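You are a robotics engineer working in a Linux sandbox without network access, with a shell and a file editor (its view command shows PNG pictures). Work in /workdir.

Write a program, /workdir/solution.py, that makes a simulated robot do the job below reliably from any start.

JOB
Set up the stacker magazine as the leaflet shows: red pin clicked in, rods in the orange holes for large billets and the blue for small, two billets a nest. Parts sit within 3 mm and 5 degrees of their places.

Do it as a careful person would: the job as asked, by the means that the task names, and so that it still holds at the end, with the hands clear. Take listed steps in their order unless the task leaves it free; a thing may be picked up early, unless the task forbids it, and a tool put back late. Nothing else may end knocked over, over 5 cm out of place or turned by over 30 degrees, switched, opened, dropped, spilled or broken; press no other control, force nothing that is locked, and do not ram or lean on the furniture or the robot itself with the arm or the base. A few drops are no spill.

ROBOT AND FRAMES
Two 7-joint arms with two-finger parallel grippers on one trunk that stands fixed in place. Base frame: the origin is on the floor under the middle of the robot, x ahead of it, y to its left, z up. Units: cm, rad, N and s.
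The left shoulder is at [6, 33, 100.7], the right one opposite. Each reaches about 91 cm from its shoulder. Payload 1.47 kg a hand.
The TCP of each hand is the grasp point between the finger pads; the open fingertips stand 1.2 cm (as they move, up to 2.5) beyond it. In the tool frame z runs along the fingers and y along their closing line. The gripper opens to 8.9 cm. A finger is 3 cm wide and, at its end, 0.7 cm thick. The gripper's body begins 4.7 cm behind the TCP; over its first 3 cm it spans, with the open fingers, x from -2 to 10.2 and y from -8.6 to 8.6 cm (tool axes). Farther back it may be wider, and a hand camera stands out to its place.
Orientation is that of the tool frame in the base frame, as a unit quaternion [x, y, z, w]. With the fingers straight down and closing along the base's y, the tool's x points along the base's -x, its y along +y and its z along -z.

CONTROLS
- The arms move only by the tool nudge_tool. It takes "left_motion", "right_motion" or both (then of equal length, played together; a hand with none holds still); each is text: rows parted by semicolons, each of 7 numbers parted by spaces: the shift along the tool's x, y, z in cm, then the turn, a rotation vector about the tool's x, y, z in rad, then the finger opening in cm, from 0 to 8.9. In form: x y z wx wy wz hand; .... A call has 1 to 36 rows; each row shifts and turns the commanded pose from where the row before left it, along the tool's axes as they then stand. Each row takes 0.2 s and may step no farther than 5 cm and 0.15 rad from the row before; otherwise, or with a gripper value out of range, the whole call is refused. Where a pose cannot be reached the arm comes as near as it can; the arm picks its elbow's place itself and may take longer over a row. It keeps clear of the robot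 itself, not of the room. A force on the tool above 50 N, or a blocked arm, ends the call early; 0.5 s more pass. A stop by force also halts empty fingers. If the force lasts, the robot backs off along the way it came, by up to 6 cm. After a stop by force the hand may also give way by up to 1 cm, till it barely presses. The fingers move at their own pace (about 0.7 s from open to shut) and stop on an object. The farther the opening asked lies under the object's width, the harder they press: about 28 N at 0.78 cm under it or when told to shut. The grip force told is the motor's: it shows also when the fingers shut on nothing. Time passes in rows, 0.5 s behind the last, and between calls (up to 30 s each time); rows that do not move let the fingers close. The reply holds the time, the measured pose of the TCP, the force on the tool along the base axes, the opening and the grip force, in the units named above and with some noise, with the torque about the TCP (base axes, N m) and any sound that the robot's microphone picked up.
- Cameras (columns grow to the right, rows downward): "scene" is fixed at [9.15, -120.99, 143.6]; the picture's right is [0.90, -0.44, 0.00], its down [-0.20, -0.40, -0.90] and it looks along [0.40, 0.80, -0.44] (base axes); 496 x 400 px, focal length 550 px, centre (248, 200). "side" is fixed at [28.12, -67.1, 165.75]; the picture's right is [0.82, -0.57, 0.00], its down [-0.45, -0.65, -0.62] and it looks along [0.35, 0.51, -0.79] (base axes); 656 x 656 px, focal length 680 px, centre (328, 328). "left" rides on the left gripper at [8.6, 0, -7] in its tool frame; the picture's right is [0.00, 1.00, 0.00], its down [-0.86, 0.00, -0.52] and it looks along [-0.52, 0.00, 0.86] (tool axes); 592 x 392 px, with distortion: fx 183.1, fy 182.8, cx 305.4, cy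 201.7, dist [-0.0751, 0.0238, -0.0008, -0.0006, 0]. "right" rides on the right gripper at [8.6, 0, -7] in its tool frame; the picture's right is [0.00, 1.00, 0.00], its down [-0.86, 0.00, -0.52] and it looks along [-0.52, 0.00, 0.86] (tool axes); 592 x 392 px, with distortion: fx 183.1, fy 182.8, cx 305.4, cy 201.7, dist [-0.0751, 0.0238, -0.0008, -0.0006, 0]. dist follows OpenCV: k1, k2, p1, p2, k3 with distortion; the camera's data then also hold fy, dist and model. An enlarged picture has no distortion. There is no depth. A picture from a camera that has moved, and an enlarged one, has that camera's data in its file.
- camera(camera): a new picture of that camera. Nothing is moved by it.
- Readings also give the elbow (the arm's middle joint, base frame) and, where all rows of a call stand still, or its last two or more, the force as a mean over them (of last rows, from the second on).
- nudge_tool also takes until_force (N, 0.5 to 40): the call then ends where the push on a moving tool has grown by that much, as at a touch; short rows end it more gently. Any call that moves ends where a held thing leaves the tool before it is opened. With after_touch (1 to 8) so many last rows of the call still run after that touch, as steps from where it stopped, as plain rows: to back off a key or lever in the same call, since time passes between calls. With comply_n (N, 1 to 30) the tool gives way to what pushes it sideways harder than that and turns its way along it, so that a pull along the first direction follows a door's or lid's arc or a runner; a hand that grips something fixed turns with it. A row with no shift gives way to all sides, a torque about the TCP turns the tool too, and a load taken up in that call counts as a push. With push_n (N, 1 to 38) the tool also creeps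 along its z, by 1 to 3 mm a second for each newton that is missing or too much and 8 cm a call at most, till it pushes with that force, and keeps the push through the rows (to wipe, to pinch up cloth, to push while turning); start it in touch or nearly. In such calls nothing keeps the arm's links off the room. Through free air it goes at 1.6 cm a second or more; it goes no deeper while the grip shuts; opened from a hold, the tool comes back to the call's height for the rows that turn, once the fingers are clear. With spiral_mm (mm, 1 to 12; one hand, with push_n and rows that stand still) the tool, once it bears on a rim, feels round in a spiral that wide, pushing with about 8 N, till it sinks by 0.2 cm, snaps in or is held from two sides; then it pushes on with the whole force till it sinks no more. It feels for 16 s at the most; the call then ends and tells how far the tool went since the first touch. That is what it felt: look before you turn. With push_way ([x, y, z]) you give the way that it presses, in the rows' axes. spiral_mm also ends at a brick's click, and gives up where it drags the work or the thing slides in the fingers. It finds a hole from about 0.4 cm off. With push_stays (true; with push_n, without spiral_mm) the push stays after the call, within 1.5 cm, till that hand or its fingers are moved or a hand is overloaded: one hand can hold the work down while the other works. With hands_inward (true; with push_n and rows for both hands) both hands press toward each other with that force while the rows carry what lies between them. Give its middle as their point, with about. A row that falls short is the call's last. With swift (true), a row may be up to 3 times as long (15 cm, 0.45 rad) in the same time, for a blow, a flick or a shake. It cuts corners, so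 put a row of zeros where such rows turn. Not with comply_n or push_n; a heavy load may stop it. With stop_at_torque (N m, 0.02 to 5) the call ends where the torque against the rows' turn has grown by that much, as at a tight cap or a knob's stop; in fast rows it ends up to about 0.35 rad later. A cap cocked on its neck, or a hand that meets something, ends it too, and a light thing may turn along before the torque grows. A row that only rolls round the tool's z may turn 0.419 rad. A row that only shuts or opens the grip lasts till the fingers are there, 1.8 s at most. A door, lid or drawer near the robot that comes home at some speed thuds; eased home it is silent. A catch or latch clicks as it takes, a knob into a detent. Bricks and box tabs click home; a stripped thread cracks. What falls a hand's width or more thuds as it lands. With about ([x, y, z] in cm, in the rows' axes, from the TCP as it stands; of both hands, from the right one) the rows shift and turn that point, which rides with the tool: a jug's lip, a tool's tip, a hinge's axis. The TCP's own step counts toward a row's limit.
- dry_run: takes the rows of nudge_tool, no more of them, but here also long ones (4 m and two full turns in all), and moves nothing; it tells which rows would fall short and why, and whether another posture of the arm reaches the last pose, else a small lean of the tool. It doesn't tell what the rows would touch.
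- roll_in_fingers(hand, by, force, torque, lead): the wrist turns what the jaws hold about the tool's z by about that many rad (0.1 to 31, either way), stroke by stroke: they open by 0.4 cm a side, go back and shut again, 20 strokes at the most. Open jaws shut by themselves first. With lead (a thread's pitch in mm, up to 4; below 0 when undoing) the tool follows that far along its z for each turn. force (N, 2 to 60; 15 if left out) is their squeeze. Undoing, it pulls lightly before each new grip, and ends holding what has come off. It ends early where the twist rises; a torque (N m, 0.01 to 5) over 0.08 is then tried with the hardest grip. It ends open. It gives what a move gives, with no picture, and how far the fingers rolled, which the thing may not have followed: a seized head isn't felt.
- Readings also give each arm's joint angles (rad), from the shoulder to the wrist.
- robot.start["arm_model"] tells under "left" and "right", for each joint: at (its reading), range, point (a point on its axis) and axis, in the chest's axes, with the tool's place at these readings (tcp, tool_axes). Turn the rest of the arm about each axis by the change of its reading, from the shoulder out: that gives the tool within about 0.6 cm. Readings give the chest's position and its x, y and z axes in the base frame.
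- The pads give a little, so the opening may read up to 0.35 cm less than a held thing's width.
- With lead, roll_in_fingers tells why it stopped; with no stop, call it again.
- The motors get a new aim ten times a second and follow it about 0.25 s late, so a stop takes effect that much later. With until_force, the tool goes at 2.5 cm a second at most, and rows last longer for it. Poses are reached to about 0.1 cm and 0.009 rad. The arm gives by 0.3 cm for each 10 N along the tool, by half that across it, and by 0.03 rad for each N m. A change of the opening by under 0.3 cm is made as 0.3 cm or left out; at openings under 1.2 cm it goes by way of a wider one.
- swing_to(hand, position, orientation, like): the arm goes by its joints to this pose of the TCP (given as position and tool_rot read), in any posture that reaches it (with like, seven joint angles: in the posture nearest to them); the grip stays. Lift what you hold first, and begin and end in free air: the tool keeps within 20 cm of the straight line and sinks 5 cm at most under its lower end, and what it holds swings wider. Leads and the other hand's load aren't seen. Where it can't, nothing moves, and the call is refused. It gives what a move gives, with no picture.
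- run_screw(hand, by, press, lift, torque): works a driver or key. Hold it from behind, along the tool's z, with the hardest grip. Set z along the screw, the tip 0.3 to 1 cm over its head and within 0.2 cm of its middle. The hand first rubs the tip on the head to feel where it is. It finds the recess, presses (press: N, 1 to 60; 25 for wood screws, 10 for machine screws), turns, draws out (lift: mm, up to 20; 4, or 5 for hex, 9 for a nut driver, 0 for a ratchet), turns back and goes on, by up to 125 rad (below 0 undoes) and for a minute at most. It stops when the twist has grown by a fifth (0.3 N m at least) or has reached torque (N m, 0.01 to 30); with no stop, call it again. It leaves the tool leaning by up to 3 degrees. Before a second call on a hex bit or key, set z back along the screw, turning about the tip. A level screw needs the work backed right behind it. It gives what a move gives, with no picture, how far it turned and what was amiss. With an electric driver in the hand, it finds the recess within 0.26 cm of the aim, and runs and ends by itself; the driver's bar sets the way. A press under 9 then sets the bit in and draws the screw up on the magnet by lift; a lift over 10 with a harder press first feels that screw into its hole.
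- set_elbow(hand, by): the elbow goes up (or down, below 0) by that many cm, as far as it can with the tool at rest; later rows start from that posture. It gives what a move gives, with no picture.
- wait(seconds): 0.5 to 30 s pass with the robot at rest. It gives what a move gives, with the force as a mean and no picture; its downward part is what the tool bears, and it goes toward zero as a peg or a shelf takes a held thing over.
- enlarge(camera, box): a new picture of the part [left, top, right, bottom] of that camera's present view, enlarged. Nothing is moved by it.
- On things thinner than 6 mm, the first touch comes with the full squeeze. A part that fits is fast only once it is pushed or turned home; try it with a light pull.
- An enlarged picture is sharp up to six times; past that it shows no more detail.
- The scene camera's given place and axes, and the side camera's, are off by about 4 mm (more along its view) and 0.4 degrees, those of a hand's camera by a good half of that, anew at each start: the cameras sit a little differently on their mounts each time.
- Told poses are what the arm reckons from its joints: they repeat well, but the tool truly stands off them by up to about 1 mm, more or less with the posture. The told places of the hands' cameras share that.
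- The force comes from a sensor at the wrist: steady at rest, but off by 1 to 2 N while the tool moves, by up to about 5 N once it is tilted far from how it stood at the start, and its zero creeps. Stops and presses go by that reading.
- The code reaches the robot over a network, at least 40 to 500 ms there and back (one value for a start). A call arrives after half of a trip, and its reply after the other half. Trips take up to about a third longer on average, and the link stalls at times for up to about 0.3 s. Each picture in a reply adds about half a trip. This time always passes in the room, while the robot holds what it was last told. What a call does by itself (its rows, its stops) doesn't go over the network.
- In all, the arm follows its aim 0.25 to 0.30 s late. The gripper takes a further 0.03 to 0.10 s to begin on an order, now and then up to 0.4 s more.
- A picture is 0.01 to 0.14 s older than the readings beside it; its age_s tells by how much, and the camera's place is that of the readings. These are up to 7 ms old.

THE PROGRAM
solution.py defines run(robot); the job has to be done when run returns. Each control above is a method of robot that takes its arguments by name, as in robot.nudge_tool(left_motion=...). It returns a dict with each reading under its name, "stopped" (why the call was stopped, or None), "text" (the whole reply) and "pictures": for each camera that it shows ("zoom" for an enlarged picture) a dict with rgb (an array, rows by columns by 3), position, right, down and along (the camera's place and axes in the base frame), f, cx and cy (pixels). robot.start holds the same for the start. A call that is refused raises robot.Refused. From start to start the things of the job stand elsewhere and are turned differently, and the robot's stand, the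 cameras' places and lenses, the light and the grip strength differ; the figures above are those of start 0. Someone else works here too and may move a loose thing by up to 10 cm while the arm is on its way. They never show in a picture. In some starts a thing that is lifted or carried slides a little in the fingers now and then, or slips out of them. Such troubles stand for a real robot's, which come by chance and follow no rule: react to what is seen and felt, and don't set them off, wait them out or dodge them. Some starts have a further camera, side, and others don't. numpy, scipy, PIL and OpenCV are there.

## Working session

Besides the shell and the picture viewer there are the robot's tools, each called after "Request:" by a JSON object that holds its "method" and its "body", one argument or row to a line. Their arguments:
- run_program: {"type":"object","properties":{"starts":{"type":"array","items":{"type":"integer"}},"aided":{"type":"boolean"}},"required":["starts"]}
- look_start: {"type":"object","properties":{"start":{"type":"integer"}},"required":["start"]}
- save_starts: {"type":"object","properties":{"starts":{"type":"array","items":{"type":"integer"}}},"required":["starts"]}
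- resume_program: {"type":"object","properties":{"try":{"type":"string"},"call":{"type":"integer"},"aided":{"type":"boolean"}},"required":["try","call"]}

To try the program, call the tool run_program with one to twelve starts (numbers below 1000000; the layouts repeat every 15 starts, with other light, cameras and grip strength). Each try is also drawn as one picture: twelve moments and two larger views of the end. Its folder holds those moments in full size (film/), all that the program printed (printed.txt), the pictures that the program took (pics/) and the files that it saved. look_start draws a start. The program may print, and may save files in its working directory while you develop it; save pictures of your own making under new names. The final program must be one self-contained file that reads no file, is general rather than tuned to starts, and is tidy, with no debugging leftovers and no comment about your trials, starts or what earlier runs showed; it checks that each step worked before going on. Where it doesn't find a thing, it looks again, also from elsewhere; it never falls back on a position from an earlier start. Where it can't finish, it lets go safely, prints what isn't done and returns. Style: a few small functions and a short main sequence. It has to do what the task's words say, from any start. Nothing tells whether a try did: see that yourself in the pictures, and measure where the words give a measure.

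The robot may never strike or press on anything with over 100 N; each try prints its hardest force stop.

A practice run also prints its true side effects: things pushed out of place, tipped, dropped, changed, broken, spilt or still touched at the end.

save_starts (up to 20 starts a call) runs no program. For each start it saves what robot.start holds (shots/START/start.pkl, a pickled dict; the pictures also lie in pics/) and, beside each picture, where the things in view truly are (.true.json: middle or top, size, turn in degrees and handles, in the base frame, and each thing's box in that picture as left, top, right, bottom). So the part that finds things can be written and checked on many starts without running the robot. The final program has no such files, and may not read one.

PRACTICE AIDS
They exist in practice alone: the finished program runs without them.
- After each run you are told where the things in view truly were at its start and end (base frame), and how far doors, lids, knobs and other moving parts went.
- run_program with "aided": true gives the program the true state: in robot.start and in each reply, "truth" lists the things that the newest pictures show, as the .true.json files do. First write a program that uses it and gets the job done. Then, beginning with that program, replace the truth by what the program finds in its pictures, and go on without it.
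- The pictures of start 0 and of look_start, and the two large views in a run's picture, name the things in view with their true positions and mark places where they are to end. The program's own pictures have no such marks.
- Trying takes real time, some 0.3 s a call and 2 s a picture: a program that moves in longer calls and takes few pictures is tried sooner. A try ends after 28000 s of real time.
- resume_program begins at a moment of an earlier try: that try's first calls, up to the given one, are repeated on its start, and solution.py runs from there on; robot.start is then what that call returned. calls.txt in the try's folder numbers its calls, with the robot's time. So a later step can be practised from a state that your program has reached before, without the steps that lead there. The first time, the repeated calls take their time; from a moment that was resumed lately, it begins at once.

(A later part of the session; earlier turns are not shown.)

```bash
cd /workdir && sed -n 1010,1500p solution.py
```

```text
        arm.mount, pose = calibrate(own, *calibrate(own, arm.mount, plate))
        poses.append(pose)
    return np.mean(poses, 0)


def standing_in(views, bench, kind, floor, rise=0.0):
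    """Parts that stand on a floor, or so far above it, as (score, part)."""
    step = 0.1 if kind is ROD else 0.15
    places = grid(at_height(bench.plate, floor + rise + kind.length), (30, 75), step)
    maps = [circle_map(view, places, step, kind.radius - 0.03) * (view.darkness(places) < 0.6) for view in views]
    score = np.sort([widened(each, 2) for each in maps], 0)[-2:].mean(0) if kind is ROD else np.max(maps, 0)
    score *= (bench.floor(places) == floor) & (bench.clearance(places, []) > 0)
    for value, cell in peaks(score, places, 0.6, 1 + kind.radius):
        side = 0 if kind is ROD else best_ends(views, kind, places[cell] - [np.outer((kind.length, 0), UP)])[0]
        yield value + side / 4, Part(kind, places[cell], UP)


def resting_part(views, bench, kind, ends):
    """The cylinder near two ends, lying level if that fits as well as any slope; (score, part)."""
    score, ends = fit_ends(views, kind, ends, (1, 1, 1))
    level = ends * (1, 1, 0) + (bench.floor(ends.mean(0)) + kind.radius) * UP
    level_score, level = fit_ends(views, kind, level, (1, 1, 0))
    is_level = level_score > score - 0.05 or np.abs(ends - level)[:, 2].max() < 0.5
    score, ends = (level_score, level) if is_level else (score - 0.05, ends)
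    axis = unit(ends[1] - ends[0])
    spine = ends.mean(0) + np.outer(np.linspace(-0.5, 0.5, 9), kind.length * axis)
    gap = np.min(spine[:, 2] - bench.floor(spine)) - kind.radius * math.hypot(*axis[:2])
    on_bench = bench.clearance(spine[4], []) > 0.3 and abs(spine[4, 1] - bench.plate[1]) < BENCH_END - 1.5
    return score * (on_bench and -1 < gap < (1.5 if kind is ROD else 8)), Part(kind, spine[-1], axis)


def fallen_in(views, bench, kind):
    """Rods or billets that lie or lean anywhere, as (score, part): each bar of one view is sought in depth."""
    heights, found = bench.height + kind.radius + np.arange(0, 11, 0.45), []
    for view in views:
        for ends in bars_in(view, kind, heights[4]):
            near = [other for other in views if not np.isnan(other.colours(ends[None])).any()]
            if len(near) > 1 and bench.clearance(ends.mean(0), []) > 0:
                pairs = np.array([view.towards(ends, np.c_[pair,]) for pair in product(heights, heights)
                                  if abs(pair[0] - pair[1]) < 0.9 * kind.length])
                slides = np.multiply.outer(np.arange(-1, 1.1, 0.25), unit(np.diff(pairs, axis=1)))
                score, ends = best_ends(near, kind, (pairs + slides).reshape(-1, 2, 3))
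                if score > 0.5:
                    found.append(resting_part(near, bench, kind, ends))
    return found


def cocked_in(views, bench):
    """Rods that are wedged askew in the mouth of a hole, as (score, part)."""
    tops = [-ROD.length * frame(yaw * DEG, tilt * DEG)[:, 2] for yaw, tilt in product(range(0, 360, 10), (16, 24, 31))]
    holes = [(bench.plate, hole) for hole, _ in RINGS] + [(bench.rack, hole) for hole in RACK_HOLES]
    for mouth in (on(fixture, hole, -0.4) for fixture, hole in holes):
        score, ends = best_ends(views, ROD, np.array([(mouth, mouth + top) for top in tops]))
        if score > 0.55:
            yield resting_part(views, bench, ROD, ends)


def parts_in(views, bench, kind, anywhere):
    """Parts of a kind where they are kept, or else anywhere that they may have fallen, as (score, part)."""
    if kind is PIN:
        return [pin for view in views for pin in pins_in(view, bench)]
    plate, rack = bench.plate[2], bench.rack[2]
    levels = ([(rack, -RACK_DEPTH), (bench.height, 0), (rack, 0), (plate, 0), (plate, -HOLE_DEPTH)] if kind is ROD else
              [(bench.height, 0), (rack, 0), (plate, 0), (plate, kind.length), (plate, ROD.length - HOLE_DEPTH)])
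    found = [item for level in levels[:None if anywhere else 1] for item in standing_in(views, bench, kind, *level)]
    if anywhere:
        found += [*fallen_in(views, bench, kind), *(cocked_in(views, bench) if kind is ROD else ())]
    return found


def take_stock(views, bench, thorough):
    """Notes the loose parts that the views show; tells whether that is all of them."""
    bench.loose = []
    for anywhere, kind in product((False, True)[:1 + thorough], KINDS):
        found = parts_in(views, bench, kind, anywhere) if bench.missing(kind) else []
        for score, part in sorted(found, key=lambda item: 0.1 * bench.failures(item[1].middle, 4) - item[0]):
            if bench.missing(kind) and score > 0.68 and bench.has_room_for(part):
                bench.loose.append(part)
    return not any(map(bench.missing, KINDS))


def survey(arms, bench):
    """Looks for the loose parts, from further spots as long as some are missing; gives the views."""
    views = []
    for spots in LOOKOUTS:
        views += [View(shot, arm.mount) for arm, shot in overview(arms, bench.plate[1], spots)]
        if bench.rack is None:
            bench.leaflet, bench.rack = leaflet_foot(views, bench), find_rack(views, bench)
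        if bench.rack is not None and take_stock(views, bench, spots is LOOKOUTS[-1]):
            break
    if bench.rack is None:
        raise Trouble("the rack of rods was not found")
    return views


def label_kind(views, bench, nest):
    """The billets that a nest is for: its label is orange for large and blue for small."""
    places = grid(on(bench.plate, nest + LABEL), (0.5, 2), 0.05)
    warmth = np.nansum([np.exp(view.colours(places)) @ (1, 0, -1) for view in views], 0)
    return LARGE if np.sum(warmth ** 3) > 0 else SMALL


def find_bench(arms):
    """Looks for the magazine's plate, to which all else is related, and measures its pose."""
    shots = []
    for x in (62, 54, 69):
        shots += overview(arms, 0.0, [(x, 19)])
        plate = find_plate([View(shot, arm.mount) for arm, shot in shots])
        if plate is not None:
            for arm in arms:
                arm.keep_from(plate[1] + WALL)
            return Bench(study_plate(arms, plate, shots))
    raise Trouble("the magazine's plate was not found")


# ---------------------------------------------------------------- handling the parts

# How far ahead a rod is tried at its hole, one after the other: between the pads it can only swing to and fro.
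PECKS = (0, -0.3, 0.3, -0.6, 0.6, -0.9, 0.9, -1.2)


def seen_near(view, bench, part, reach=1.5):
    """The part as a close view shows it near where it should be, or None."""
    if part.kind is PIN:
        overlap, pin = (fit_pin(view, bench, [part]) if part.axis[2] > 0.7 else
                        loose_pin(view, bench, part.top - 1.3 * part.axis))
        return pin if overlap > 0.6 else None
    top = find_circle(view, part.top, part.kind.radius, reach)
    if top is None or part.kind is ROD and np.quantile(view.darkness(grid(top, 0.25, 0.05)), 0.85) > 0.9:
        return None
    return replace(part, top=top)


def hover(arms, bench, move):
    """Brings the open hand above the part of a move."""
    make_way(arms, move.arm)
    move.arm.travel(at_height(move.grip_tcp, carry_height(bench)), move.taking.yaw, move.taking.tilt)
    move.arm.spread(max(move.arm.opening, min(move.hold.opening + 2, WIDEST)))


def straighten(arm, bench, rod):
    """Pinches a rod that leans in the rack upright, as which it then stays; gives the rod as it now stands."""
    top = min((on(bench.rack, hole, ROD.length - RACK_DEPTH) for hole in RACK_HOLES + [SPARE_HOLE]),
              key=lambda top: apart(top, rod.top))
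    if not 0.65 < math.dist(top, rod.top) < 1.6:
        return rod
    across = math.atan2(*(rod.top - top)[1::-1]) + 90 * DEG - arm.azimuth(top)
    yaw = arm.azimuth(top) + np.clip(wrapped(2 * across) / 2, -0.7, 0.7)
    tcp = top - frame(yaw, USUAL) @ (0, 0, fingertip(1.2) - 0.5)
    arm.travel(at_height(tcp, carry_height(bench)), yaw, USUAL)
    arm.opening = 4.2
    if arm.move(tcp, frame(yaw, USUAL), until_force=4):
        arm.grip(1.4)
        arm.grip(4.2)
    arm.rise(carry_height(bench))
    return seen_near(arm.look(), bench, replace(rod, top=top)) or rod


def examine(bench, move):
    """Notes exactly where the part under the hand is. A fallen rod or billet is known from many views already."""
    arm, part = move.arm, move.part
    if part.lying and part.kind is not PIN:
        return part
    seen = seen_near(arm.look(), bench, part, 0.6 if part.kind is ROD and bench.on_plate(part) else 1.5)
    if seen is None:
        bench.failed += [part.middle, move.grip_tcp]
        raise Trouble(f"a {part.kind.name} is not where it was")
    seen = straighten(arm, bench, seen) if part.kind is ROD else seen
    bench.forget(part)
    bench.loose.append(seen)
    return seen


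def holding(arm, hold):
    """Whether the fingers stand as far apart as the part is wide."""
    return abs(arm.width - hold.width) < 0.55


def touch_down(arm, hold):
    """Feels for what a thin part lies on, and stands so that the closing fingertips just clear it."""
    start, growth = arm.tcp, (fingertip(hold.width) - fingertip(hold.opening)) * math.cos(hold.tilt)
    arm.move(start - (growth + 0.7) * UP, stride=0.12, until_force=3)
    arm.move(arm.tcp + (growth + 0.05) * UP if arm.stopped else start - 0.15 * UP)


def take(bench, move):
    """Grips a part and lifts it; gives the hold as it came about."""
    arm, hold, part, pose, tcp = move.arm, move.hold, move.part, move.taking, move.grip_tcp
    arm.travel(at_height(tcp, carry_height(bench)), pose.yaw, pose.tilt)
    arm.opening = hold.opening
    arm.move(at_height(tcp, min(tcp[2] + 4, arm.tcp[2])), pose.axes, until_force=8)
    if not part.lying or part.kind is PIN:
        seen = seen_near(arm.look(), bench, part, 0.8)
        if seen is None or apart(seen.top, part.top) > 0.7:
            bench.failed.append(tcp)
            raise Trouble(f"a {part.kind.name} has been moved")
    if arm.move(tcp, pose.axes, until_force=6):
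        if hold.width < 1.5 and part.axis[2] == 0:
            touch_down(arm, hold)
        arm.grip(hold.width - 0.9)
    if not (arm.gripping and holding(arm, hold)):
        bench.failed.append(tcp)
        raise Trouble(f"the fingers missed a {part.kind.name}")
    hold = replace(hold, point=hold.point + arm.axes.T @ (tcp - arm.tcp) * (1, 0, 1))
    bench.forget(part)
    if not (arm.rise(carry_height(bench, part.kind)) and holding(arm, hold)):
        raise Trouble(f"a {part.kind.name} was lost in lifting")
    return hold


def aim(arm, bench, hold, place):
    """From one picture of the held part and the plate below it: the TCP that brings the part to its place."""
    arm.stay()
    view, held = arm.look(), Part(place.kind, arm.tcp + arm.axes @ hold.top, place.axis)
    seen = place.kind is not ROD and seen_near(view, bench, held) or held
    drift = plate_drift(view, bench.plate, place.top) * bench.on_plate(place)
    return arm.tcp + place.top + drift - seen.top


def ease_down(arm, unloaded, force, lowest):
    """Pushes down in short steps up to a force, a height or a snap. It gives way sideways, or the part would jam."""
    aim_at = arm.tcp
    for _ in range(40):
        load, blocked = arm.force - unloaded, arm.tcp[2] - aim_at[2] > 0.5 + 0.06 * force
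        if load[2] > force or blocked or arm.tcp[2] < lowest or "snap" in arm.heard:
            break
        step = np.append(np.clip(0.03 * load[:2], -0.1, 0.1), -0.14)
        aim_at = aim_at + step
        if not arm.play([(*(arm.axes.T @ step), 0, 0, 0), np.zeros(6), np.zeros(6)]):
            return
    if aim_at[2] < arm.tcp[2] - 0.3:
        arm.play([(*(arm.axes.T @ (0.85 * (arm.tcp - aim_at))), 0, 0, 0)])


def insert(arm, kind, pose, tcp):
    """Feels the held pin or rod into the hole below it; tells whether it is in. A long rod would tip in a spiral."""
    rim = tcp[2] + 1.2
    for offset in np.outer(PECKS if kind is ROD else 0, heading(pose.yaw)):
        arm.move(tcp + offset + 2.7 * UP, pose.axes, until_force=8)
        unloaded = arm.force
        arm.move(tcp + offset - 0.4 * UP, pose.axes, until_force=8)
        if kind is PIN and arm.tcp[2] > rim:
            arm.stay(push_n=10, spiral_mm=5, push_way=list(-arm.axes[2]))
        if arm.tcp[2] < rim if kind is PIN else arm.tcp[2] > tcp[2] + 0.3:
            ease_down(arm, unloaded, 23 if kind is PIN else 9, tcp[2] - 0.6)
        if arm.tcp[2] < rim or not arm.gripping:
            break
        rim = min(rim, arm.tcp[2] - 0.8)
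        arm.move(at_height(arm.tcp, tcp[2] + 2.7))
    return arm.tcp[2] < rim


def put(bench, move, hold):
    """Carries the held part to its place, feels it in and lets go."""
    arm, place, pose = move.arm, move.place, move.putting
    tcp = pose.tcp(hold, place)
    arm.travel(at_height(tcp, carry_height(bench, place.kind)), pose.yaw, pose.tilt)
    if not place.lying:
        tcp = aim(arm, bench, hold, place) + pose.rise * UP
    arm.move(at_height(tcp, arm.tcp[2]), pose.axes)
    if not holding(arm, hold):
        raise Trouble(f"a {place.kind.name} was lost on the way")
    if place.kind in (PIN, ROD) and not place.lying:
        arrived = insert(arm, place.kind, pose, tcp)
    else:
        arm.move(tcp, pose.axes, until_force=6)
        arrived = arm.tcp[2] < tcp[2] + (1.5 if place.lying else 0.8)
    if not (arrived and holding(arm, hold)):
        raise Trouble(f"a {place.kind.name} did not get to its place")
    arm.grip(hold.loose)
    arm.rise(carry_height(bench))


def let_go(bench, move):
    """Frees the hand after a failed step. What it still holds is lowered to where it was taken from."""
    arm, tcp = move.arm, move.grip_tcp
    if arm.gripping:
        if apart(arm.tcp, tcp) > 1:
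            with suppress(Trouble):
                arm.travel(at_height(tcp, carry_height(bench, move.part.kind)), move.taking.yaw, move.taking.tilt)
        arm.move(at_height(arm.tcp, min(arm.tcp[2], tcp[2])), until_force=6)
        arm.grip(arm.width + 0.9)
    arm.rise(carry_height(bench))


def press_home(arm, bench, place):
    """Presses on the pin's head with the shut fingertips until it snaps in; tells whether it did."""
    for turn in (0, 30, -30):
        if "snap" in arm.heard:
            return True
        tilt, yaw = 20 * DEG, arm.azimuth(place.top) + turn * DEG
        tcp = place.top - frame(yaw, tilt) @ (-1.5, 0, fingertip(0))
        arm.travel(at_height(tcp, carry_height(bench)), yaw, tilt)
        arm.spread(0.0)
        arm.move(tcp + 2.5 * UP, frame(yaw, tilt))
        unloaded = arm.force
        arm.move(tcp, until_force=4)
        ease_down(arm, unloaded, 35, tcp[2] - 0.5)
        arm.rise(carry_height(bench))
    return "snap" in arm.heard


def carry_out(arms, bench, move, goal):
    """Makes a move, planned anew from a close look at its part, and checks that the part sits as it should."""
    arm = move.arm
    try:
        hover(arms, bench, move)
        part = examine(bench, move)
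        if part is not move.part:
            move = plan([arm], bench, [part], goal) or move
        arm.heard = ""
        put(bench, move, take(bench, move))
    except Trouble:
        let_go(bench, move)
        raise
    if move.place is goal and bench.on_plate(goal):
        if not (press_home(arm, bench, goal) if goal.kind is PIN else seen_near(arm.look(), bench, goal, 0.6)):
            raise Trouble(f"a {goal.kind.name} does not sit in its place")
    bench.loose.append(move.place)


def dig_out(arms, bench, part, rods, goal):
    """Takes some rods back to the rack, and then the fallen part among them out to a resting place."""
    for rod in rods:
        moves = list(takings(arms, bench, [rod]))
        holes = sorted(resting_places(bench, ROD), key=lambda place: (place.lying, -apart(place.top, part.top)))
        if move := next(filter(None, (best_move(bench, moves, hole) for hole in holes)), None):
            carry_out(arms, bench, move, move.place)
    move = detour(arms, bench, list(takings(arms, bench, [part])), goal)
    if move is None:
        raise Trouble(f"a fallen {part.kind.name} is out of reach")
    carry_out(arms, bench, move, move.place)


def shove(arms, bench, move, path):
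    """Sets the shut fingers at a lying part and takes them along the path that shifts it."""
    arm, pose = move.arm, move.taking
    hover(arms, bench, move)
    arm.spread(0.0)
    arm.move(move.grip_tcp, pose.axes, until_force=3)
    for tcp in arm.tcp + path:
        arm.move(tcp, stride=0.3, until_force=10)
    arm.rise(carry_height(bench))


def advance(arms, bench, goal):
    """Makes the next move towards a goal. A fallen part goes first, before it is hemmed in by others."""
    parts = [part for part in bench.loose if part.kind is goal.kind]
    if not parts:
        raise Trouble(f"no {goal.kind.name} was found")
    stored = [part for part in parts if not (part.lying or bench.on_plate(part))]
    for part in (part for part in parts if part not in stored):
        if move := plan(arms, bench, [part], goal):
            return carry_out(arms, bench, move, goal)
        if (bench.on_plate(part) or not stored) and (rods := rods_in_the_way(arms, bench, part, goal)):
            return dig_out(arms, bench, part, rods, goal)
    if move := plan(arms, bench, stored, goal):
        return carry_out(arms, bench, move, goal)
    bench.leeway += 0.15
    for part in (part for part in parts if part.lying and part.kind is not PIN):
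        if way := best_shove(arms, bench, part):
            shove(arms, bench, *way)
            raise Trouble(f"a fallen {part.kind.name} had to be shifted away from x = {part.middle[0]:.0f}")
    raise Trouble(f"no {goal.kind.name} is in reach")


def fill(arms, bench, goals, last):
    """Fills the places in their order, up to the last. Where a step fails, it surveys the bench and tries anew."""
    troubles = Counter()
    for _ in range(5 * len(goals)):
        bench.note_placed(goals)
        empty = [goal for goal in goals if goal not in bench.placed]
        if not empty or goals.index(empty[0]) > goals.index(last):
            return
        try:
            advance(arms, bench, empty[0])
            bench.leeway = 0.0
        except Trouble as trouble:
            print(f"Looking again: {trouble}")
            troubles[empty[0], str(trouble)] += 1
            if max(troubles.values()) > 4:
                break
            survey(arms, bench)
    counts = Counter(goal.kind.name for goal in empty)
    raise Trouble("still to go in: " + ", ".join(f"{count} x {name}" for name, count in counts.items()))


def sight_nest(arms, bench, goals, billet):
    """Plans how to pinch a top billet in its nest, and views the bare nest from there: that move and the drift."""
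    full = copy(bench)
    full.loose, full.placed = [], [goal for goal in goals if goal is not billet]
    moves = []
    for arm, hold in product(arms, holds(full, billet)):
        pose = best_pose(arm, full, hold, billet, orientations(full, hold, billet), hold.loose, 1.25)
        moves.append(Move(pose.cost, arm, hold, billet, pose))
    move = min(moves, key=lambda move: move.cost)
    if move.cost == math.inf:
        raise Trouble(f"a nest for {billet.kind.name}s is out of reach")
    hover(arms, bench, move)
    move.arm.stay()
    return move, plate_drift(move.arm.look(), bench.plate, billet.top)


def pinch_rods(arms, bench, arm, billet, drift):
    """Pinches two opposite rods against a billet that is too deep in its nest to be gripped, which centres it."""
    hole, pinches = HOLES[billet.kind][0], []
    span = 2 * (np.linalg.norm(hole) + ROD.radius)
    yaws = bench.plate[3] + math.atan2(hole[1], hole[0]) + np.arange(4) * 90 * DEG
    for hold in (hold_of(billet, 0, tilt * DEG, -0.5, span + 0.5, 0) for tilt in STANDING_TILTS):
        pose = best_pose(arm, bench, hold, billet, product(yaws, [hold.tilt]), WIDEST, 1.5)
        pinches.append(Move(pose.cost, arm, hold, billet, pose))
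    pinch = min(pinches, key=lambda pinch: pinch.cost)
    if pinch.cost == math.inf:
        raise Trouble(f"a {billet.kind.name} cannot be centred in its nest")
    hover(arms, bench, pinch)
    arm.move(at_height(pinch.grip_tcp + drift, arm.tcp[2]), pinch.taking.axes)
    if arm.move(pinch.grip_tcp + drift, pinch.taking.axes, until_force=4):
        arm.grip(span - 0.9)
        arm.grip(WIDEST)


def shift_back(move, drift, offset):
    """Grips a top billet that is off its place, and shifts it there."""
    arm = move.arm
    arm.opening = move.hold.loose
    if arm.move(move.grip_tcp + drift + offset, move.taking.axes, until_force=6):
        arm.grip(move.hold.width - 0.4)
        arm.move(arm.tcp - offset, until_force=10)
        arm.grip(move.hold.loose)


def centre(arms, bench, billet, move, drift):
    """Sees to it that a billet, which the rods leave some play, sits in the middle of its nest."""
    arm, on_top = move.arm, billet is move.part
    for allowed in (0.12, 0.12, 0.15, 0.2, 0.27) if on_top else (0.18, 0.27, 0.3):
        hover(arms, bench, move)
        arm.stay()
        seen = seen_near(arm.look(), bench, billet, 0.8)
        if seen is None:
            break
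        offset = seen.top - billet.top - drift
        if np.linalg.norm(offset) < allowed:
            return
        if on_top:
            shift_back(move, drift, offset)
        else:
            pinch_rods(arms, bench, arm, billet, drift)
        arm.rise(carry_height(bench))
    raise Trouble(f"a {billet.kind.name} does not sit in the middle of its nest")


def places_to_fill(bench, kinds):
    """The places of all parts, in the leaflet's order."""
    plate, nests = bench.plate, list(zip(NESTS, kinds))
    yield Part(PIN, on(plate, RED_HOLE, PIN.length - PIN_SHAFT), UP)
    for nest, kind in nests:
        for hole in HOLES[kind]:
            yield Part(ROD, on(plate, nest + hole, ROD.length - HOLE_DEPTH), UP)
    for layer in (1, 2):
        for nest, kind in nests:
            yield Part(kind, on(plate, nest, layer * kind.length), UP)


@contextmanager
def reported(robot):
    """Prints what isn't done if the steps inside fail, and goes on behind them."""
    try:
        yield
    except (Trouble, robot.Refused) as trouble:
        print("Not done:", trouble)


def run(robot):
    arms = [Arm(robot, "left"), Arm(robot, "right")]
    with reported(robot):
        bench = find_bench(arms)
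        views = survey(arms, bench)
        goals = list(places_to_fill(bench, [label_kind(views, bench, nest) for nest in NESTS]))
        lower, upper = goals[-2 * len(NESTS):-len(NESTS)], goals[-len(NESTS):]
        sights = [sight_nest(arms, bench, goals, billet) for billet in upper]
        for layer in (lower, upper):
            fill(arms, bench, goals, layer[-1])
            for billet, sight in zip(layer, sights):
                with reported(robot):
                    centre(arms, bench, billet, *sight)
    for arm in busy_first(arms):
        with reported(robot):
            arm.park()
```

```bash
cd /workdir && python - <<'E'
import numpy as np
# 471: billet listed at (71.8, 7.8); neighbouring rods listed at (68.7, 8.0) and (72.0, 4.7); all rounded to 0.1 cm
g=np.random.default_rng(0); n=4000000
b=np.array([71.8,7.8])+g.uniform(-.05,.05,(n,2)); r1=np.array([68.7,8.0])+g.uniform(-.05,.05,(n,2)); r2=np.array([72.0,4.7])+g.uniform(-.05,.05,(n,2))
for give in (0.0,0.02,0.04):
    ok=(np.linalg.norm(b-r1,axis=1)>3.2-give)&(np.linalg.norm(b-r2,axis=1)>3.2-give)
    d=np.linalg.norm(b[ok]-(72.0,8.0),axis=1)*10
    print('overlap allowed %.1f mm:'%(give*10), ok.sum(), 'cases', (d.min().round(2), d.max().round(2)) if ok.any() else None)
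E
```

```text
overlap allowed 0.0 mm: 0 cases None
overlap allowed 0.2 mm: 3432 cases (np.float64(2.12), np.float64(2.48))
overlap allowed 0.4 mm: 39144 cases (np.float64(2.12), np.float64(2.74))
```

Request:
{"method": "run_program", "body": {
  "starts": [472,473,474,475,476,477,478,479,480,481,482,483],
  "aided": false
}}

```text
start 472: the program ran to its end; ended at 797 s after 545 calls; force stops 0; side effects: none; picture: runs/053_start472/film.png
truly, at the start (base frame, cm): guide rod middle [63.1, 48.6, 78.9], turned -90.0 degrees; guide rod middle [63.1, 44.0, 78.9], turned -90.0 degrees; guide rod middle [63.1, 39.4, 78.9], turned -90.0 degrees; guide rod middle [67.7, 48.6, 78.9], turned -90.0 degrees; guide rod middle [67.7, 44.0, 78.9], turned -90.0 degrees; guide rod middle [67.7, 39.4, 78.9], turned -90.0 degrees; guide rod middle [72.3, 48.6, 78.9], turned -90.0 degrees; guide rod middle [72.3, 44.0, 78.9], turned -90.0 degrees; guide rod middle [72.3, 39.4, 78.9], turned -90.0 degrees; guide rod middle [76.9, 48.6, 78.9], turned -90.0 degrees; guide rod middle [76.9, 44.0, 78.9], turned -90.0 degrees; guide rod middle [76.9, 39.4, 78.9], turned -90.0 degrees; large billet middle [79.2, -39.2, 76.0], turned 87.0 degrees; small billet middle [63.2, -22.8, 76.0], turned 29.0 degrees; large billet middle [68.0, -14.0, 76.0], turned -47.0 degrees; large billet middle [54.9, 12.4, 76.0], turned -15.0 degrees
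truly, at the end (base frame, cm): guide rod middle [70.3, 13.3, 79.7], turned -83.0 degrees; guide rod middle [72.0, 3.3, 79.7], turned -105.0 degrees; guide rod middle [68.7, -0.1, 79.7], turned -128.0 degrees; guide rod middle [73.8, 9.7, 79.7], turned -83.0 degrees; guide rod middle [70.3, 9.7, 79.7], turned -82.0 degrees; guide rod middle [72.0, -3.3, 79.7], turned -128.0 degrees; guide rod middle [72.0, 19.7, 79.7], turned -97.0 degrees; guide rod middle [68.7, 23.0, 79.7], turned -88.0 degrees; guide rod middle [75.3, 0.0, 79.7], turned -120.0 degrees; guide rod middle [75.3, 23.0, 79.7], turned -88.0 degrees; guide rod middle [72.0, 26.3, 79.7], turned -88.0 degrees; guide rod middle [73.8, 13.3, 79.7], turned -113.0 degrees; large billet middle [72.0, 0.0, 83.2], turned 141.0 degrees; small billet middle [71.9, 11.5, 79.2], turned 82.0 degrees; large billet middle [72.0, 23.0, 79.2], turned -56.0 degrees; large billet middle [71.9, -0.1, 79.2], turned -44.0 degrees
Looking again: a large billet is not where it was

start 473: the program ran to its end; ended at 543 s after 227 calls; force stops 0; side effects: mg lock on the floor; picture: runs/053_start473/film.png
truly, at the start (base frame, cm): guide rod middle [63.1, 18.6, 78.9], turned -90.0 degrees; guide rod middle [63.1, 14.0, 78.9], turned -90.0 degrees; guide rod middle [63.1, 9.4, 78.9], turned -90.0 degrees; guide rod middle [67.7, 18.6, 78.9], turned -90.0 degrees; guide rod middle [67.7, 14.0, 78.9], turned -90.0 degrees; guide rod middle [67.7, 9.4, 78.9], turned -90.0 degrees; guide rod middle [72.3, 18.6, 78.9], turned -90.0 degrees; guide rod middle [72.3, 14.0, 78.9], turned -90.0 degrees; guide rod middle [72.3, 9.4, 78.9], turned -90.0 degrees; guide rod middle [76.9, 18.6, 78.9],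 turned -90.0 degrees; guide rod middle [76.9, 14.0, 78.9], turned -90.0 degrees; guide rod middle [76.9, 9.4, 78.9], turned -90.0 degrees; large billet middle [75.1, -53.4, 76.0], turned 14.0 degrees; small billet middle [65.8, -61.5, 76.0], turned -157.0 degrees; large billet middle [91.2, -44.9, 76.0], turned -176.0 degrees; large billet middle [61.2, -49.5, 76.0], turned 27.0 degrees
truly, at the end (base frame, cm): guide rod middle [63.1, 18.6, 78.9], turned -90.0 degrees; guide rod middle [63.1, 14.0, 78.9], turned -90.0 degrees; guide rod middle [63.1, 9.4, 78.9], turned -90.0 degrees; guide rod middle [67.7, 18.6, 78.9], turned -90.0 degrees; guide rod middle [67.7, 14.0, 78.9], turned -90.0 degrees; guide rod middle [67.7, 9.4, 78.9], turned -90.0 degrees; guide rod middle [72.3, 18.6, 78.9], turned -90.0 degrees; guide rod middle [72.3, 14.0, 78.9], turned -90.0 degrees; guide rod middle [72.3, 9.4, 78.9], turned -90.0 degrees; guide rod middle [76.9, 18.6, 78.9], turned -90.0 degrees; guide rod middle [76.9, 14.0, 78.9], turned -90.0 degrees; guide rod middle [76.9, 9.4, 78.9], turned -90.0 degrees; large billet middle [75.1, -53.4, 76.0], turned 14.0 degrees; small billet middle [65.8, -61.5, 76.0], turned -157.0 degrees; large billet middle [91.2, -44.9, 76.0], turned -176.0 degrees; large billet middle [61.2, -49.5, 76.0], turned 27.0 degrees
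Looking again: the right hand was stopped on its way
Looking again: no pin was found
Looking again: no pin was found
Looking again: no pin was found
Looking again: no pin was found
Looking again: no pin was found
Not done: still to go in: 1 x pin, 12 x rod, 4 x large billet, 2 x small billet

start 474: the program ran to its end; ended at 920 s after 592 calls; force stops 0; side effects: none; picture: runs/053_start474/film.png
truly, at the start (base frame, cm): guide rod middle [63.1, 28.6, 78.9], turned -90.0 degrees; guide rod middle [63.1, 24.0, 78.9], turned -90.0 degrees; guide rod middle [63.1, 19.4, 78.9], turned -90.0 degrees; guide rod middle [67.7, 28.6, 78.9], turned -90.0 degrees; guide rod middle [67.7, 24.0, 78.9], turned -90.0 degrees; guide rod middle [67.7, 19.4, 78.9], turned -90.0 degrees; guide rod middle [72.3, 28.6, 78.9], turned -90.0 degrees; guide rod middle [72.3, 24.0, 78.9], turned -90.0 degrees; guide rod middle [72.3, 19.4, 78.9], turned -90.0 degrees; guide rod middle [76.9, 28.6, 78.9], turned -90.0 degrees; guide rod middle [76.9, 24.0, 78.9], turned -90.0 degrees; guide rod middle [76.9, 19.4, 78.9], turned -90.0 degrees; large billet middle [75.9, -41.3, 76.0], turned 119.0 degrees; small billet middle [77.7, -59.9, 76.0], turned 115.0 degrees; large billet middle [55.6, -35.3, 76.0], turned 175.0 degrees; large billet middle [85.3, -40.3, 76.0], turned 75.0 degrees
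truly, at the end (base frame, cm): guide rod middle [73.8, -10.3, 79.7], turned -90.0 degrees; guide rod middle [72.0, -16.7, 79.7], turned -109.0 degrees; guide rod middle [75.3, -20.0, 79.7], turned -137.0 degrees; guide rod middle [73.8, -6.8, 79.7], turned -110.0 degrees; guide rod middle [72.0, -23.4, 79.7], turned -111.0 degrees; guide rod middle [68.7, -20.0, 79.7], turned -112.0 degrees; guide rod middle [72.0, -0.4, 79.7], turned -116.0 degrees; guide rod middle [70.2, -6.8, 79.7], turned -79.0 degrees; guide rod middle [70.2, -10.3, 79.7], turned -81.0 degrees; guide rod middle [75.3, 3.0, 79.7], turned -105.0 degrees; guide rod middle [72.0, 6.3, 79.7], turned -97.0 degrees; guide rod middle [68.7, 3.0, 79.7], turned -101.0 degrees; large billet middle [71.8, 2.9, 79.2], turned 166.0 degrees; small billet middle [72.0, -8.5, 83.2], turned 142.0 degrees; large billet middle [71.9, -20.0, 79.2], turned -144.0 degrees; large billet middle [71.9, -20.1, 83.2], turned 129.0 degrees
Looking again: a rod was lost in lifting
Looking again: a rod was lost in lifting
Looking again: a large billet has been moved

start 475: the program ran to its end; ended at 886 s after 593 calls; force stops 0; side effects: none; picture: runs/053_start475/film.png
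truly, at the start (base frame, cm): guide rod middle [63.1, 28.6, 78.9], turned -90.0 degrees; guide rod middle [63.1, 24.0, 78.9], turned -90.0 degrees; guide rod middle [63.1, 19.4, 78.9], turned -90.0 degrees; guide rod middle [67.7, 28.6, 78.9], turned -90.0 degrees; guide rod middle [67.7, 24.0, 78.9], turned -90.0 degrees; guide rod middle [67.7, 19.4, 78.9], turned -90.0 degrees; guide rod middle [72.3, 28.6, 78.9], turned -90.0 degrees; guide rod middle [72.3, 24.0, 78.9], turned -90.0 degrees; guide rod middle [72.3, 19.4, 78.9], turned -90.0 degrees; guide rod middle [76.9, 28.6, 78.9], turned -90.0 degrees; guide rod middle [76.9, 24.0, 78.9], turned -90.0 degrees; guide rod middle [76.9, 19.4, 78.9], turned -90.0 degrees; large billet middle [56.6, -20.0, 76.0], turned -178.0 degrees; small billet middle [76.1, -52.7, 76.0], turned 62.0 degrees; large billet middle [83.9, -41.2, 76.0], turned 2.0 degrees; large billet middle [61.9, -56.4, 76.0], turned 105.0 degrees
truly, at the end (base frame, cm): guide rod middle [73.8, -10.3, 79.7], turned -93.0 degrees; guide rod middle [72.0, -16.7, 79.7], turned -123.0 degrees; guide rod middle [75.3, -20.0, 79.7], turned -128.0 degrees; guide rod middle [73.8, -6.7, 79.7], turned -112.0 degrees; guide rod middle [72.0, -23.3, 79.7], turned -124.0 degrees; guide rod middle [68.7, -20.0, 79.7], turned -113.0 degrees; guide rod middle [72.0, 6.3, 79.7], turned -104.0 degrees; guide rod middle [70.2, -6.7, 79.7], turned -81.0 degrees; guide rod middle [70.2, -10.3, 79.7], turned -90.0 degrees; guide rod middle [75.3, 3.0, 79.7], turned -104.0 degrees; guide rod middle [72.0, -0.3, 79.7], turned -112.0 degrees; guide rod middle [68.7, 3.0, 79.7], turned -104.0 degrees; large billet middle [72.1, 2.9, 83.2], turned -130.0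 degrees; small billet middle [71.9, -8.6, 79.2], turned 84.0 degrees; large billet middle [71.9, -20.1, 83.2], turned 56.0 degrees; large billet middle [71.9, -20.0, 79.2], turned 169.0 degrees
Looking again: a small billet was lost in lifting
Looking again: a large billet has been moved
Looking again: a large billet was lost in lifting

start 476: the program ran to its end; ended at 837 s after 563 calls; force stops 0; side effects: none; picture: runs/053_start476/film.png
truly, at the start (base frame, cm): guide rod middle [63.1, 28.6, 78.9], turned -90.0 degrees; guide rod middle [63.1, 24.0, 78.9], turned -90.0 degrees; guide rod middle [63.1, 19.4, 78.9], turned -90.0 degrees; guide rod middle [67.7, 28.6, 78.9], turned -90.0 degrees; guide rod middle [67.7, 24.0, 78.9], turned -90.0 degrees; guide rod middle [67.7, 19.4, 78.9], turned -90.0 degrees; guide rod middle [72.3, 28.6, 78.9], turned -90.0 degrees; guide rod middle [72.3, 24.0, 78.9], turned -90.0 degrees; guide rod middle [72.3, 19.4, 78.9], turned -90.0 degrees; guide rod middle [76.9, 28.6, 78.9], turned -90.0 degrees; guide rod middle [76.9, 24.0, 78.9], turned -90.0 degrees; guide rod middle [76.9, 19.4, 78.9], turned -90.0 degrees; large billet middle [72.1, -35.2, 76.0], turned 87.0 degrees; small billet middle [58.6, -44.5, 76.0], turned 9.0 degrees; large billet middle [61.2, -52.8, 76.0], turned 70.0 degrees; large billet middle [84.6, -54.4, 76.0], turned -79.0 degrees
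truly, at the end (base frame, cm): guide rod middle [73.8, -10.3, 79.7], turned -91.0 degrees; guide rod middle [72.0, -16.7, 79.7], turned -119.0 degrees; guide rod middle [75.3, -20.0, 79.7], turned -120.0 degrees; guide rod middle [73.8, -6.8, 79.7], turned -112.0 degrees; guide rod middle [72.0, -23.4, 79.7], turned -112.0 degrees; guide rod middle [68.7, -20.1, 79.7], turned -112.0 degrees; guide rod middle [72.0, 6.3, 79.7], turned -105.0 degrees; guide rod middle [70.2, -6.8, 79.7], turned -75.0 degrees; guide rod middle [70.2, -10.3, 79.7], turned -80.0 degrees; guide rod middle [75.3, 2.9, 79.7], turned -105.0 degrees; guide rod middle [72.0, -0.4, 79.7], turned -106.0 degrees; guide rod middle [68.7, 2.9, 79.7], turned -105.0 degrees; large billet middle [72.0, 2.8, 79.2], turned 131.0 degrees; small billet middle [72.0, -8.5, 83.2], turned 33.0 degrees; large billet middle [71.9, -20.2, 79.2], turned 139.0 degrees; large billet middle [71.9, -20.2, 83.2], turned -19.0 degrees
Looking again: a small billet has been moved

start 477: the program ran to its end; ended at 827 s after 515 calls; force stops 1, the hardest at 50 N; side effects: none; picture: runs/053_start477/film.png
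truly, at the start (base frame, cm): guide rod middle [63.1, 38.6, 78.9], turned -90.0 degrees; guide rod middle [63.1, 34.0, 78.9], turned -90.0 degrees; guide rod middle [63.1, 29.4, 78.9], turned -90.0 degrees; guide rod middle [67.7, 38.6, 78.9], turned -90.0 degrees; guide rod middle [67.7, 34.0, 78.9], turned -90.0 degrees; guide rod middle [67.7, 29.4, 78.9], turned -90.0 degrees; guide rod middle [72.3, 38.6, 78.9], turned -90.0 degrees; guide rod middle [72.3, 34.0, 78.9], turned -90.0 degrees; guide rod middle [72.3, 29.4, 78.9], turned -90.0 degrees; guide rod middle [76.9, 38.6, 78.9], turned -90.0 degrees; guide rod middle [76.9, 34.0, 78.9], turned -90.0 degrees; guide rod middle [76.9, 29.4, 78.9], turned -90.0 degrees; large billet middle [74.4, -36.6, 76.0], turned -109.0 degrees; small billet middle [88.6, -27.0, 76.0], turned -49.0 degrees; large billet middle [86.2, -3.5, 76.0], turned 138.0 degrees; large billet middle [49.5, -30.3, 76.0], turned 94.0 degrees
truly, at the end (base frame, cm): guide rod middle [75.3, -10.0, 79.7], turned -113.0 degrees; guide rod middle [72.0, -13.4, 79.7], turned -124.0 degrees; guide rod middle [68.7, -10.0, 79.7], turned -127.0 degrees; guide rod middle [73.8, -0.3, 79.7], turned -82.0 degrees; guide rod middle [70.2, -0.3, 79.7], turned -82.0 degrees; guide rod middle [72.0, -6.7, 79.7], turned -121.0 degrees; guide rod middle [72.0, 9.6, 79.7], turned -104.0 degrees; guide rod middle [73.8, 3.3, 79.7], turned -105.0 degrees; guide rod middle [70.2, 3.2, 79.7], turned -90.0 degrees; guide rod middle [75.4, 13.0, 79.7], turned -97.0 degrees; guide rod middle [72.0, 16.3, 79.7], turned -101.0 degrees; guide rod middle [68.7, 13.0, 79.7], turned -102.0 degrees; large billet middle [72.0, 13.0, 83.2], turned -64.0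 degrees; small billet middle [71.9, 1.5, 83.2], turned -56.0 degrees; large billet middle [72.0, -10.0, 83.2], turned 168.0 degrees; large billet middle [71.8, -10.0, 79.2], turned 102.0 degrees
Looking again: a pin has been moved

start 478: the program ran to its end; ended at 836 s after 555 calls; force stops 0; side effects: none; picture: runs/053_start478/film.png
truly, at the start (base frame, cm): guide rod middle [63.1, 23.6, 78.9], turned -90.0 degrees; guide rod middle [63.1, 19.0, 78.9], turned -90.0 degrees; guide rod middle [63.1, 14.4, 78.9], turned -90.0 degrees; guide rod middle [67.7, 23.6, 78.9], turned -90.0 degrees; guide rod middle [67.7, 19.0, 78.9], turned -90.0 degrees; guide rod middle [67.7, 14.4, 78.9], turned -90.0 degrees; guide rod middle [72.3, 23.6, 78.9], turned -90.0 degrees; guide rod middle [72.3, 19.0, 78.9], turned -90.0 degrees; guide rod middle [72.3, 14.4, 78.9], turned -90.0 degrees; guide rod middle [76.9, 23.6, 78.9], turned -90.0 degrees; guide rod middle [76.9, 19.0, 78.9], turned -90.0 degrees; guide rod middle [76.9, 14.4, 78.9], turned -90.0 degrees; large billet middle [84.3, -42.8, 76.0], turned -78.0 degrees; small billet middle [56.2, -21.8, 76.0], turned 51.0 degrees; large billet middle [56.2, -40.1, 76.0], turned 173.0 degrees; large billet middle [71.7, -42.8, 76.0], turned 121.0 degrees
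truly, at the end (base frame, cm): guide rod middle [72.0, -21.7, 79.7], turned -124.0 degrees; guide rod middle [72.0, -28.3, 79.7], turned -113.0 degrees; guide rod middle [75.3, -25.0, 79.7], turned -143.0 degrees; guide rod middle [73.8, -11.8, 79.7], turned -115.0 degrees; guide rod middle [68.7, -25.0, 79.7], turned -121.0 degrees; guide rod middle [73.8, -15.3, 79.7], turned -33.0 degrees; guide rod middle [72.0, 1.3, 79.7], turned -105.0 degrees; guide rod middle [70.2, -11.8, 79.7], turned -99.0 degrees; guide rod middle [70.2, -15.3, 79.7], turned -79.0 degrees; guide rod middle [75.3, -2.0, 79.7], turned -112.0 degrees; guide rod middle [72.0, -5.4, 79.7], turned -112.0 degrees; guide rod middle [68.7, -2.1, 79.7], turned -112.0 degrees; large billet middle [71.9, -2.1, 83.2], turned -15.0 degrees; small billet middle [72.0, -13.5, 83.2], turned 33.0 degrees; large billet middle [71.9, -2.1, 79.2], turned -134.0 degrees; large billet middle [72.0, -24.9, 79.2], turned 171.0 degrees
Looking again: a large billet has been moved

start 479: the program ran to its end; ended at 905 s after 517 calls; force stops 0; side effects: none; picture: runs/053_start479/film.png
truly, at the start (base frame, cm): guide rod middle [63.1, 33.6, 78.9], turned -90.0 degrees; guide rod middle [63.1, 29.0, 78.9], turned -90.0 degrees; guide rod middle [63.1, 24.4, 78.9], turned -90.0 degrees; guide rod middle [67.7, 33.6, 78.9], turned -90.0 degrees; guide rod middle [67.7, 29.0, 78.9], turned -90.0 degrees; guide rod middle [67.7, 24.4, 78.9], turned -90.0 degrees; guide rod middle [72.3, 33.6, 78.9], turned -90.0 degrees; guide rod middle [72.3, 29.0, 78.9], turned -90.0 degrees; guide rod middle [72.3, 24.4, 78.9], turned -90.0 degrees; guide rod middle [76.9, 33.6, 78.9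], turned -90.0 degrees; guide rod middle [76.9, 29.0, 78.9], turned -90.0 degrees; guide rod middle [76.9, 24.4, 78.9], turned -90.0 degrees; large billet middle [61.4, -28.6, 76.0], turned 88.0 degrees; small billet middle [53.0, -35.5, 76.0], turned 5.0 degrees; large billet middle [67.5, -38.2, 76.0], turned -89.0 degrees; large billet middle [71.3, -47.5, 76.0], turned 111.0 degrees
truly, at the end (base frame, cm): guide rod middle [70.2, -5.3, 79.7], turned -82.0 degrees; guide rod middle [75.3, -15.0, 79.7], turned -121.0 degrees; guide rod middle [72.0, -18.4, 79.7], turned -124.0 degrees; guide rod middle [73.8, -1.7, 79.7], turned -112.0 degrees; guide rod middle [72.0, -11.7, 79.7], turned -121.0 degrees; guide rod middle [68.7, -15.0, 79.7], turned -123.0 degrees; guide rod middle [72.0, 11.3, 79.7], turned -99.0 degrees; guide rod middle [73.8, -5.3, 79.7], turned -90.0 degrees; guide rod middle [70.2, -1.7, 79.7], turned -82.0 degrees; guide rod middle [75.3, 8.0, 79.7], turned -105.0 degrees; guide rod middle [72.0, 4.6, 79.7], turned -103.0 degrees; guide rod middle [68.7, 8.0, 79.7], turned -102.0 degrees; large billet middle [72.0, -15.1, 83.2], turned 124.0 degrees; small billet middle [72.0, -3.6, 83.2], turned 9.0 degrees; large billet middle [72.0, 7.9, 83.2], turned -35.0 degrees; large billet middle [72.0, 8.0, 79.2], turned 169.0 degrees

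start 480: the program ran to its end; ended at 760 s after 509 calls; force stops 0; side effects: none; picture: runs/053_start480/film.png
truly, at the start (base frame, cm): guide rod middle [63.1, 28.6, 78.9], turned -90.0 degrees; guide rod middle [63.1, 24.0, 78.9], turned -90.0 degrees; guide rod middle [63.1, 19.4, 78.9], turned -90.0 degrees; guide rod middle [67.7, 28.6, 78.9], turned -90.0 degrees; guide rod middle [67.7, 24.0, 78.9], turned -90.0 degrees; guide rod middle [67.7, 19.4, 78.9], turned -90.0 degrees; guide rod middle [72.3, 28.6, 78.9], turned -90.0 degrees; guide rod middle [72.3, 24.0, 78.9], turned -90.0 degrees; guide rod middle [72.3, 19.4, 78.9], turned -90.0 degrees; guide rod middle [76.9, 28.6, 78.9], turned -90.0 degrees; guide rod middle [76.9, 24.0, 78.9], turned -90.0 degrees; guide rod middle [76.9, 19.4, 78.9], turned -90.0 degrees; large billet middle [67.5, -35.6, 76.0], turned -75.0 degrees; small billet middle [64.2, -55.1, 76.0], turned -129.0 degrees; large billet middle [84.5, -39.7, 76.0], turned -73.0 degrees; large billet middle [54.8, -40.1, 76.0], turned 82.0 degrees
truly, at the end (base frame, cm): guide rod middle [73.8, -10.3, 79.7], turned -90.0 degrees; guide rod middle [75.3, -20.0, 79.7], turned -113.0 degrees; guide rod middle [72.0, -23.3, 79.7], turned -112.0 degrees; guide rod middle [70.2, -6.7, 79.7], turned -83.0 degrees; guide rod middle [72.0, -16.7, 79.7], turned -88.0 degrees; guide rod middle [68.6, -20.0, 79.7], turned -112.0 degrees; guide rod middle [72.0, -0.3, 79.7], turned -112.0 degrees; guide rod middle [73.8, -6.7, 79.7], turned -112.0 degrees; guide rod middle [70.2, -10.3, 79.7], turned -82.0 degrees; guide rod middle [75.4, 3.0, 79.7], turned -105.0 degrees; guide rod middle [72.0, 6.3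, 79.7], turned -105.0 degrees; guide rod middle [68.7, 3.0, 79.7], turned -105.0 degrees; large billet middle [71.9, -20.2, 79.2], turned -32.0 degrees; small billet middle [72.0, -8.5, 79.2], turned -100.0 degrees; large billet middle [71.9, -20.1, 83.2], turned -20.0 degrees; large billet middle [71.9, 2.9, 79.2], turned 136.0 degrees

start 481: the program ran to its end; ended at 1179 s after 587 calls; force stops 0; side effects: none; picture: runs/053_start481/film.png
truly, at the start (base frame, cm): guide rod middle [63.1, 28.6, 78.9], turned -90.0 degrees; guide rod middle [63.1, 24.0, 78.9], turned -90.0 degrees; guide rod middle [63.1, 19.4, 78.9], turned -90.0 degrees; guide rod middle [67.7, 28.6, 78.9], turned -90.0 degrees; guide rod middle [67.7, 24.0, 78.9], turned -90.0 degrees; guide rod middle [67.7, 19.4, 78.9], turned -90.0 degrees; guide rod middle [72.3, 28.6, 78.9], turned -90.0 degrees; guide rod middle [72.3, 24.0, 78.9], turned -90.0 degrees; guide rod middle [72.3, 19.4, 78.9], turned -90.0 degrees; guide rod middle [76.9, 28.6, 78.9], turned -90.0 degrees; guide rod middle [76.9, 24.0, 78.9], turned -90.0 degrees; guide rod middle [76.9, 19.4, 78.9], turned -90.0 degrees; large billet middle [83.4, -45.8, 76.0], turned 48.0 degrees; small billet middle [72.1, -52.2, 76.0], turned 49.0 degrees; large billet middle [55.2, -19.1, 76.0], turned -25.0 degrees; large billet middle [69.0, -42.0, 76.0], turned -150.0 degrees
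truly, at the end (base frame, cm): guide rod middle [73.8, -10.3, 79.7], turned -90.0 degrees; guide rod middle [72.0, -16.7, 79.7], turned -117.0 degrees; guide rod middle [75.3, -20.0, 79.7], turned -135.0 degrees; guide rod middle [70.2, -6.7, 79.7], turned -74.0 degrees; guide rod middle [72.0, -23.3, 79.7], turned -112.0 degrees; guide rod middle [68.7, -20.0, 79.7], turned -140.0 degrees; guide rod middle [72.0, -0.4, 79.7], turned -125.0 degrees; guide rod middle [73.8, -6.7, 79.7], turned -124.0 degrees; guide rod middle [70.2, -10.3, 79.7], turned -83.0 degrees; guide rod middle [75.3, 3.0, 79.7], turned -102.0 degrees; guide rod middle [72.0, 6.3, 79.7], turned -102.0 degrees; guide rod middle [68.7, 3.0, 79.7], turned -104.0 degrees; large billet middle [72.0, -20.1, 83.2], turned 102.0 degrees; small billet middle [72.1, -8.4, 79.2], turned 50.0 degrees; large billet middle [72.2, 2.9, 79.2], turned 10.0 degrees; large billet middle [71.9, -20.2, 79.2], turned -101.0 degrees
Looking again: a rod was lost in lifting

start 482: the program ran to its end; ended at 757 s after 492 calls; force stops 0; side effects: none; picture: runs/053_start482/film.png
truly, at the start (base frame, cm): guide rod middle [63.1, 33.6, 78.9], turned -90.0 degrees; guide rod middle [63.1, 29.0, 78.9], turned -90.0 degrees; guide rod middle [63.1, 24.4, 78.9], turned -90.0 degrees; guide rod middle [67.7, 33.6, 78.9], turned -90.0 degrees; guide rod middle [67.7, 29.0, 78.9], turned -90.0 degrees; guide rod middle [67.7, 24.4, 78.9], turned -90.0 degrees; guide rod middle [72.3, 33.6, 78.9], turned -90.0 degrees; guide rod middle [72.3, 29.0, 78.9], turned -90.0 degrees; guide rod middle [72.3, 24.4, 78.9], turned -90.0 degrees; guide rod middle [76.9, 33.6, 78.9], turned -90.0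 degrees; guide rod middle [76.9, 29.0, 78.9], turned -90.0 degrees; guide rod middle [76.9, 24.4, 78.9], turned -90.0 degrees; large billet middle [55.2, -16.5, 76.0], turned 19.0 degrees; small billet middle [81.3, -24.0, 76.0], turned -168.0 degrees; large billet middle [83.8, -10.9, 76.0], turned 143.0 degrees; large billet middle [69.1, -46.4, 76.0], turned -138.0 degrees
truly, at the end (base frame, cm): guide rod middle [75.3, -15.0, 79.7], turned -123.0 degrees; guide rod middle [72.0, -11.7, 79.7], turned -123.0 degrees; guide rod middle [72.0, -18.3, 79.7], turned -125.0 degrees; guide rod middle [73.8, -1.7, 79.7], turned -112.0 degrees; guide rod middle [70.2, -5.3, 79.7], turned -80.0 degrees; guide rod middle [68.7, -15.0, 79.7], turned -120.0 degrees; guide rod middle [72.0, 11.3, 79.7], turned -94.0 degrees; guide rod middle [73.8, -5.3, 79.7], turned -92.0 degrees; guide rod middle [70.2, -1.7, 79.7], turned -83.0 degrees; guide rod middle [75.3, 8.0, 79.7], turned -105.0 degrees; guide rod middle [72.0, 4.7, 79.7], turned -97.0 degrees; guide rod middle [68.7, 8.0, 79.7], turned -102.0 degrees; large billet middle [71.8, -14.9, 79.2], turned 13.0 degrees; small billet middle [72.0, -3.5, 83.2], turned -148.0 degrees; large billet middle [72.0, -15.0, 83.2], turned -179.0 degrees; large billet middle [71.9, 8.0, 79.2], turned -80.0 degrees

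start 483: the program ran to its end; ended at 887 s after 521 calls; force stops 0; side effects: none; picture: runs/053_start483/film.png
truly, at the start (base frame, cm): guide rod middle [63.1, 28.6, 78.9], turned -90.0 degrees; guide rod middle [63.1, 24.0, 78.9], turned -90.0 degrees; guide rod middle [63.1, 19.4, 78.9], turned -90.0 degrees; guide rod middle [67.7, 28.6, 78.9], turned -90.0 degrees; guide rod middle [67.7, 24.0, 78.9], turned -90.0 degrees; guide rod middle [67.7, 19.4, 78.9], turned -90.0 degrees; guide rod middle [72.3, 28.6, 78.9], turned -90.0 degrees; guide rod middle [72.3, 24.0, 78.9], turned -90.0 degrees; guide rod middle [72.3, 19.4, 78.9], turned -90.0 degrees; guide rod middle [76.9, 28.6, 78.9], turned -90.0 degrees; guide rod middle [76.9, 24.0, 78.9], turned -90.0 degrees; guide rod middle [76.9, 19.4, 78.9], turned -90.0 degrees; large billet middle [54.8, -42.2, 76.0], turned -126.0 degrees; small billet middle [83.9, -43.2, 76.0], turned -121.0 degrees; large billet middle [55.9, -25.5, 76.0], turned 178.0 degrees; large billet middle [68.6, -56.2, 76.0], turned 156.0 degrees
truly, at the end (base frame, cm): guide rod middle [73.8, -10.3, 79.7], turned -90.0 degrees; guide rod middle [72.0, -16.7, 79.7], turned -120.0 degrees; guide rod middle [75.3, -20.1, 79.7], turned -128.0 degrees; guide rod middle [70.2, -6.8, 79.7], turned -80.0 degrees; guide rod middle [68.7, -20.0, 79.7], turned -119.0 degrees; guide rod middle [72.0, -23.4, 79.7], turned -119.0 degrees; guide rod middle [72.0, -0.3, 79.7], turned -111.0 degrees; guide rod middle [73.8, -6.8, 79.7], turned -113.0 degrees; guide rod middle [70.2, -10.3, 79.7], turned -90.0 degrees; guide rod middle [75.3, 3.0, 79.7], turned -104.0 degrees; guide rod middle [72.0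, 6.3, 79.7], turned -105.0 degrees; guide rod middle [68.6, 3.0, 79.7], turned -104.0 degrees; large billet middle [71.9, -20.1, 83.2], turned -76.0 degrees; small billet middle [72.0, -8.6, 83.2], turned -110.0 degrees; large billet middle [72.0, 2.9, 83.2], turned -83.0 degrees; large billet middle [71.8, -20.2, 79.2], turned -139.0 degrees
Looking again: a large billet has been moved
```

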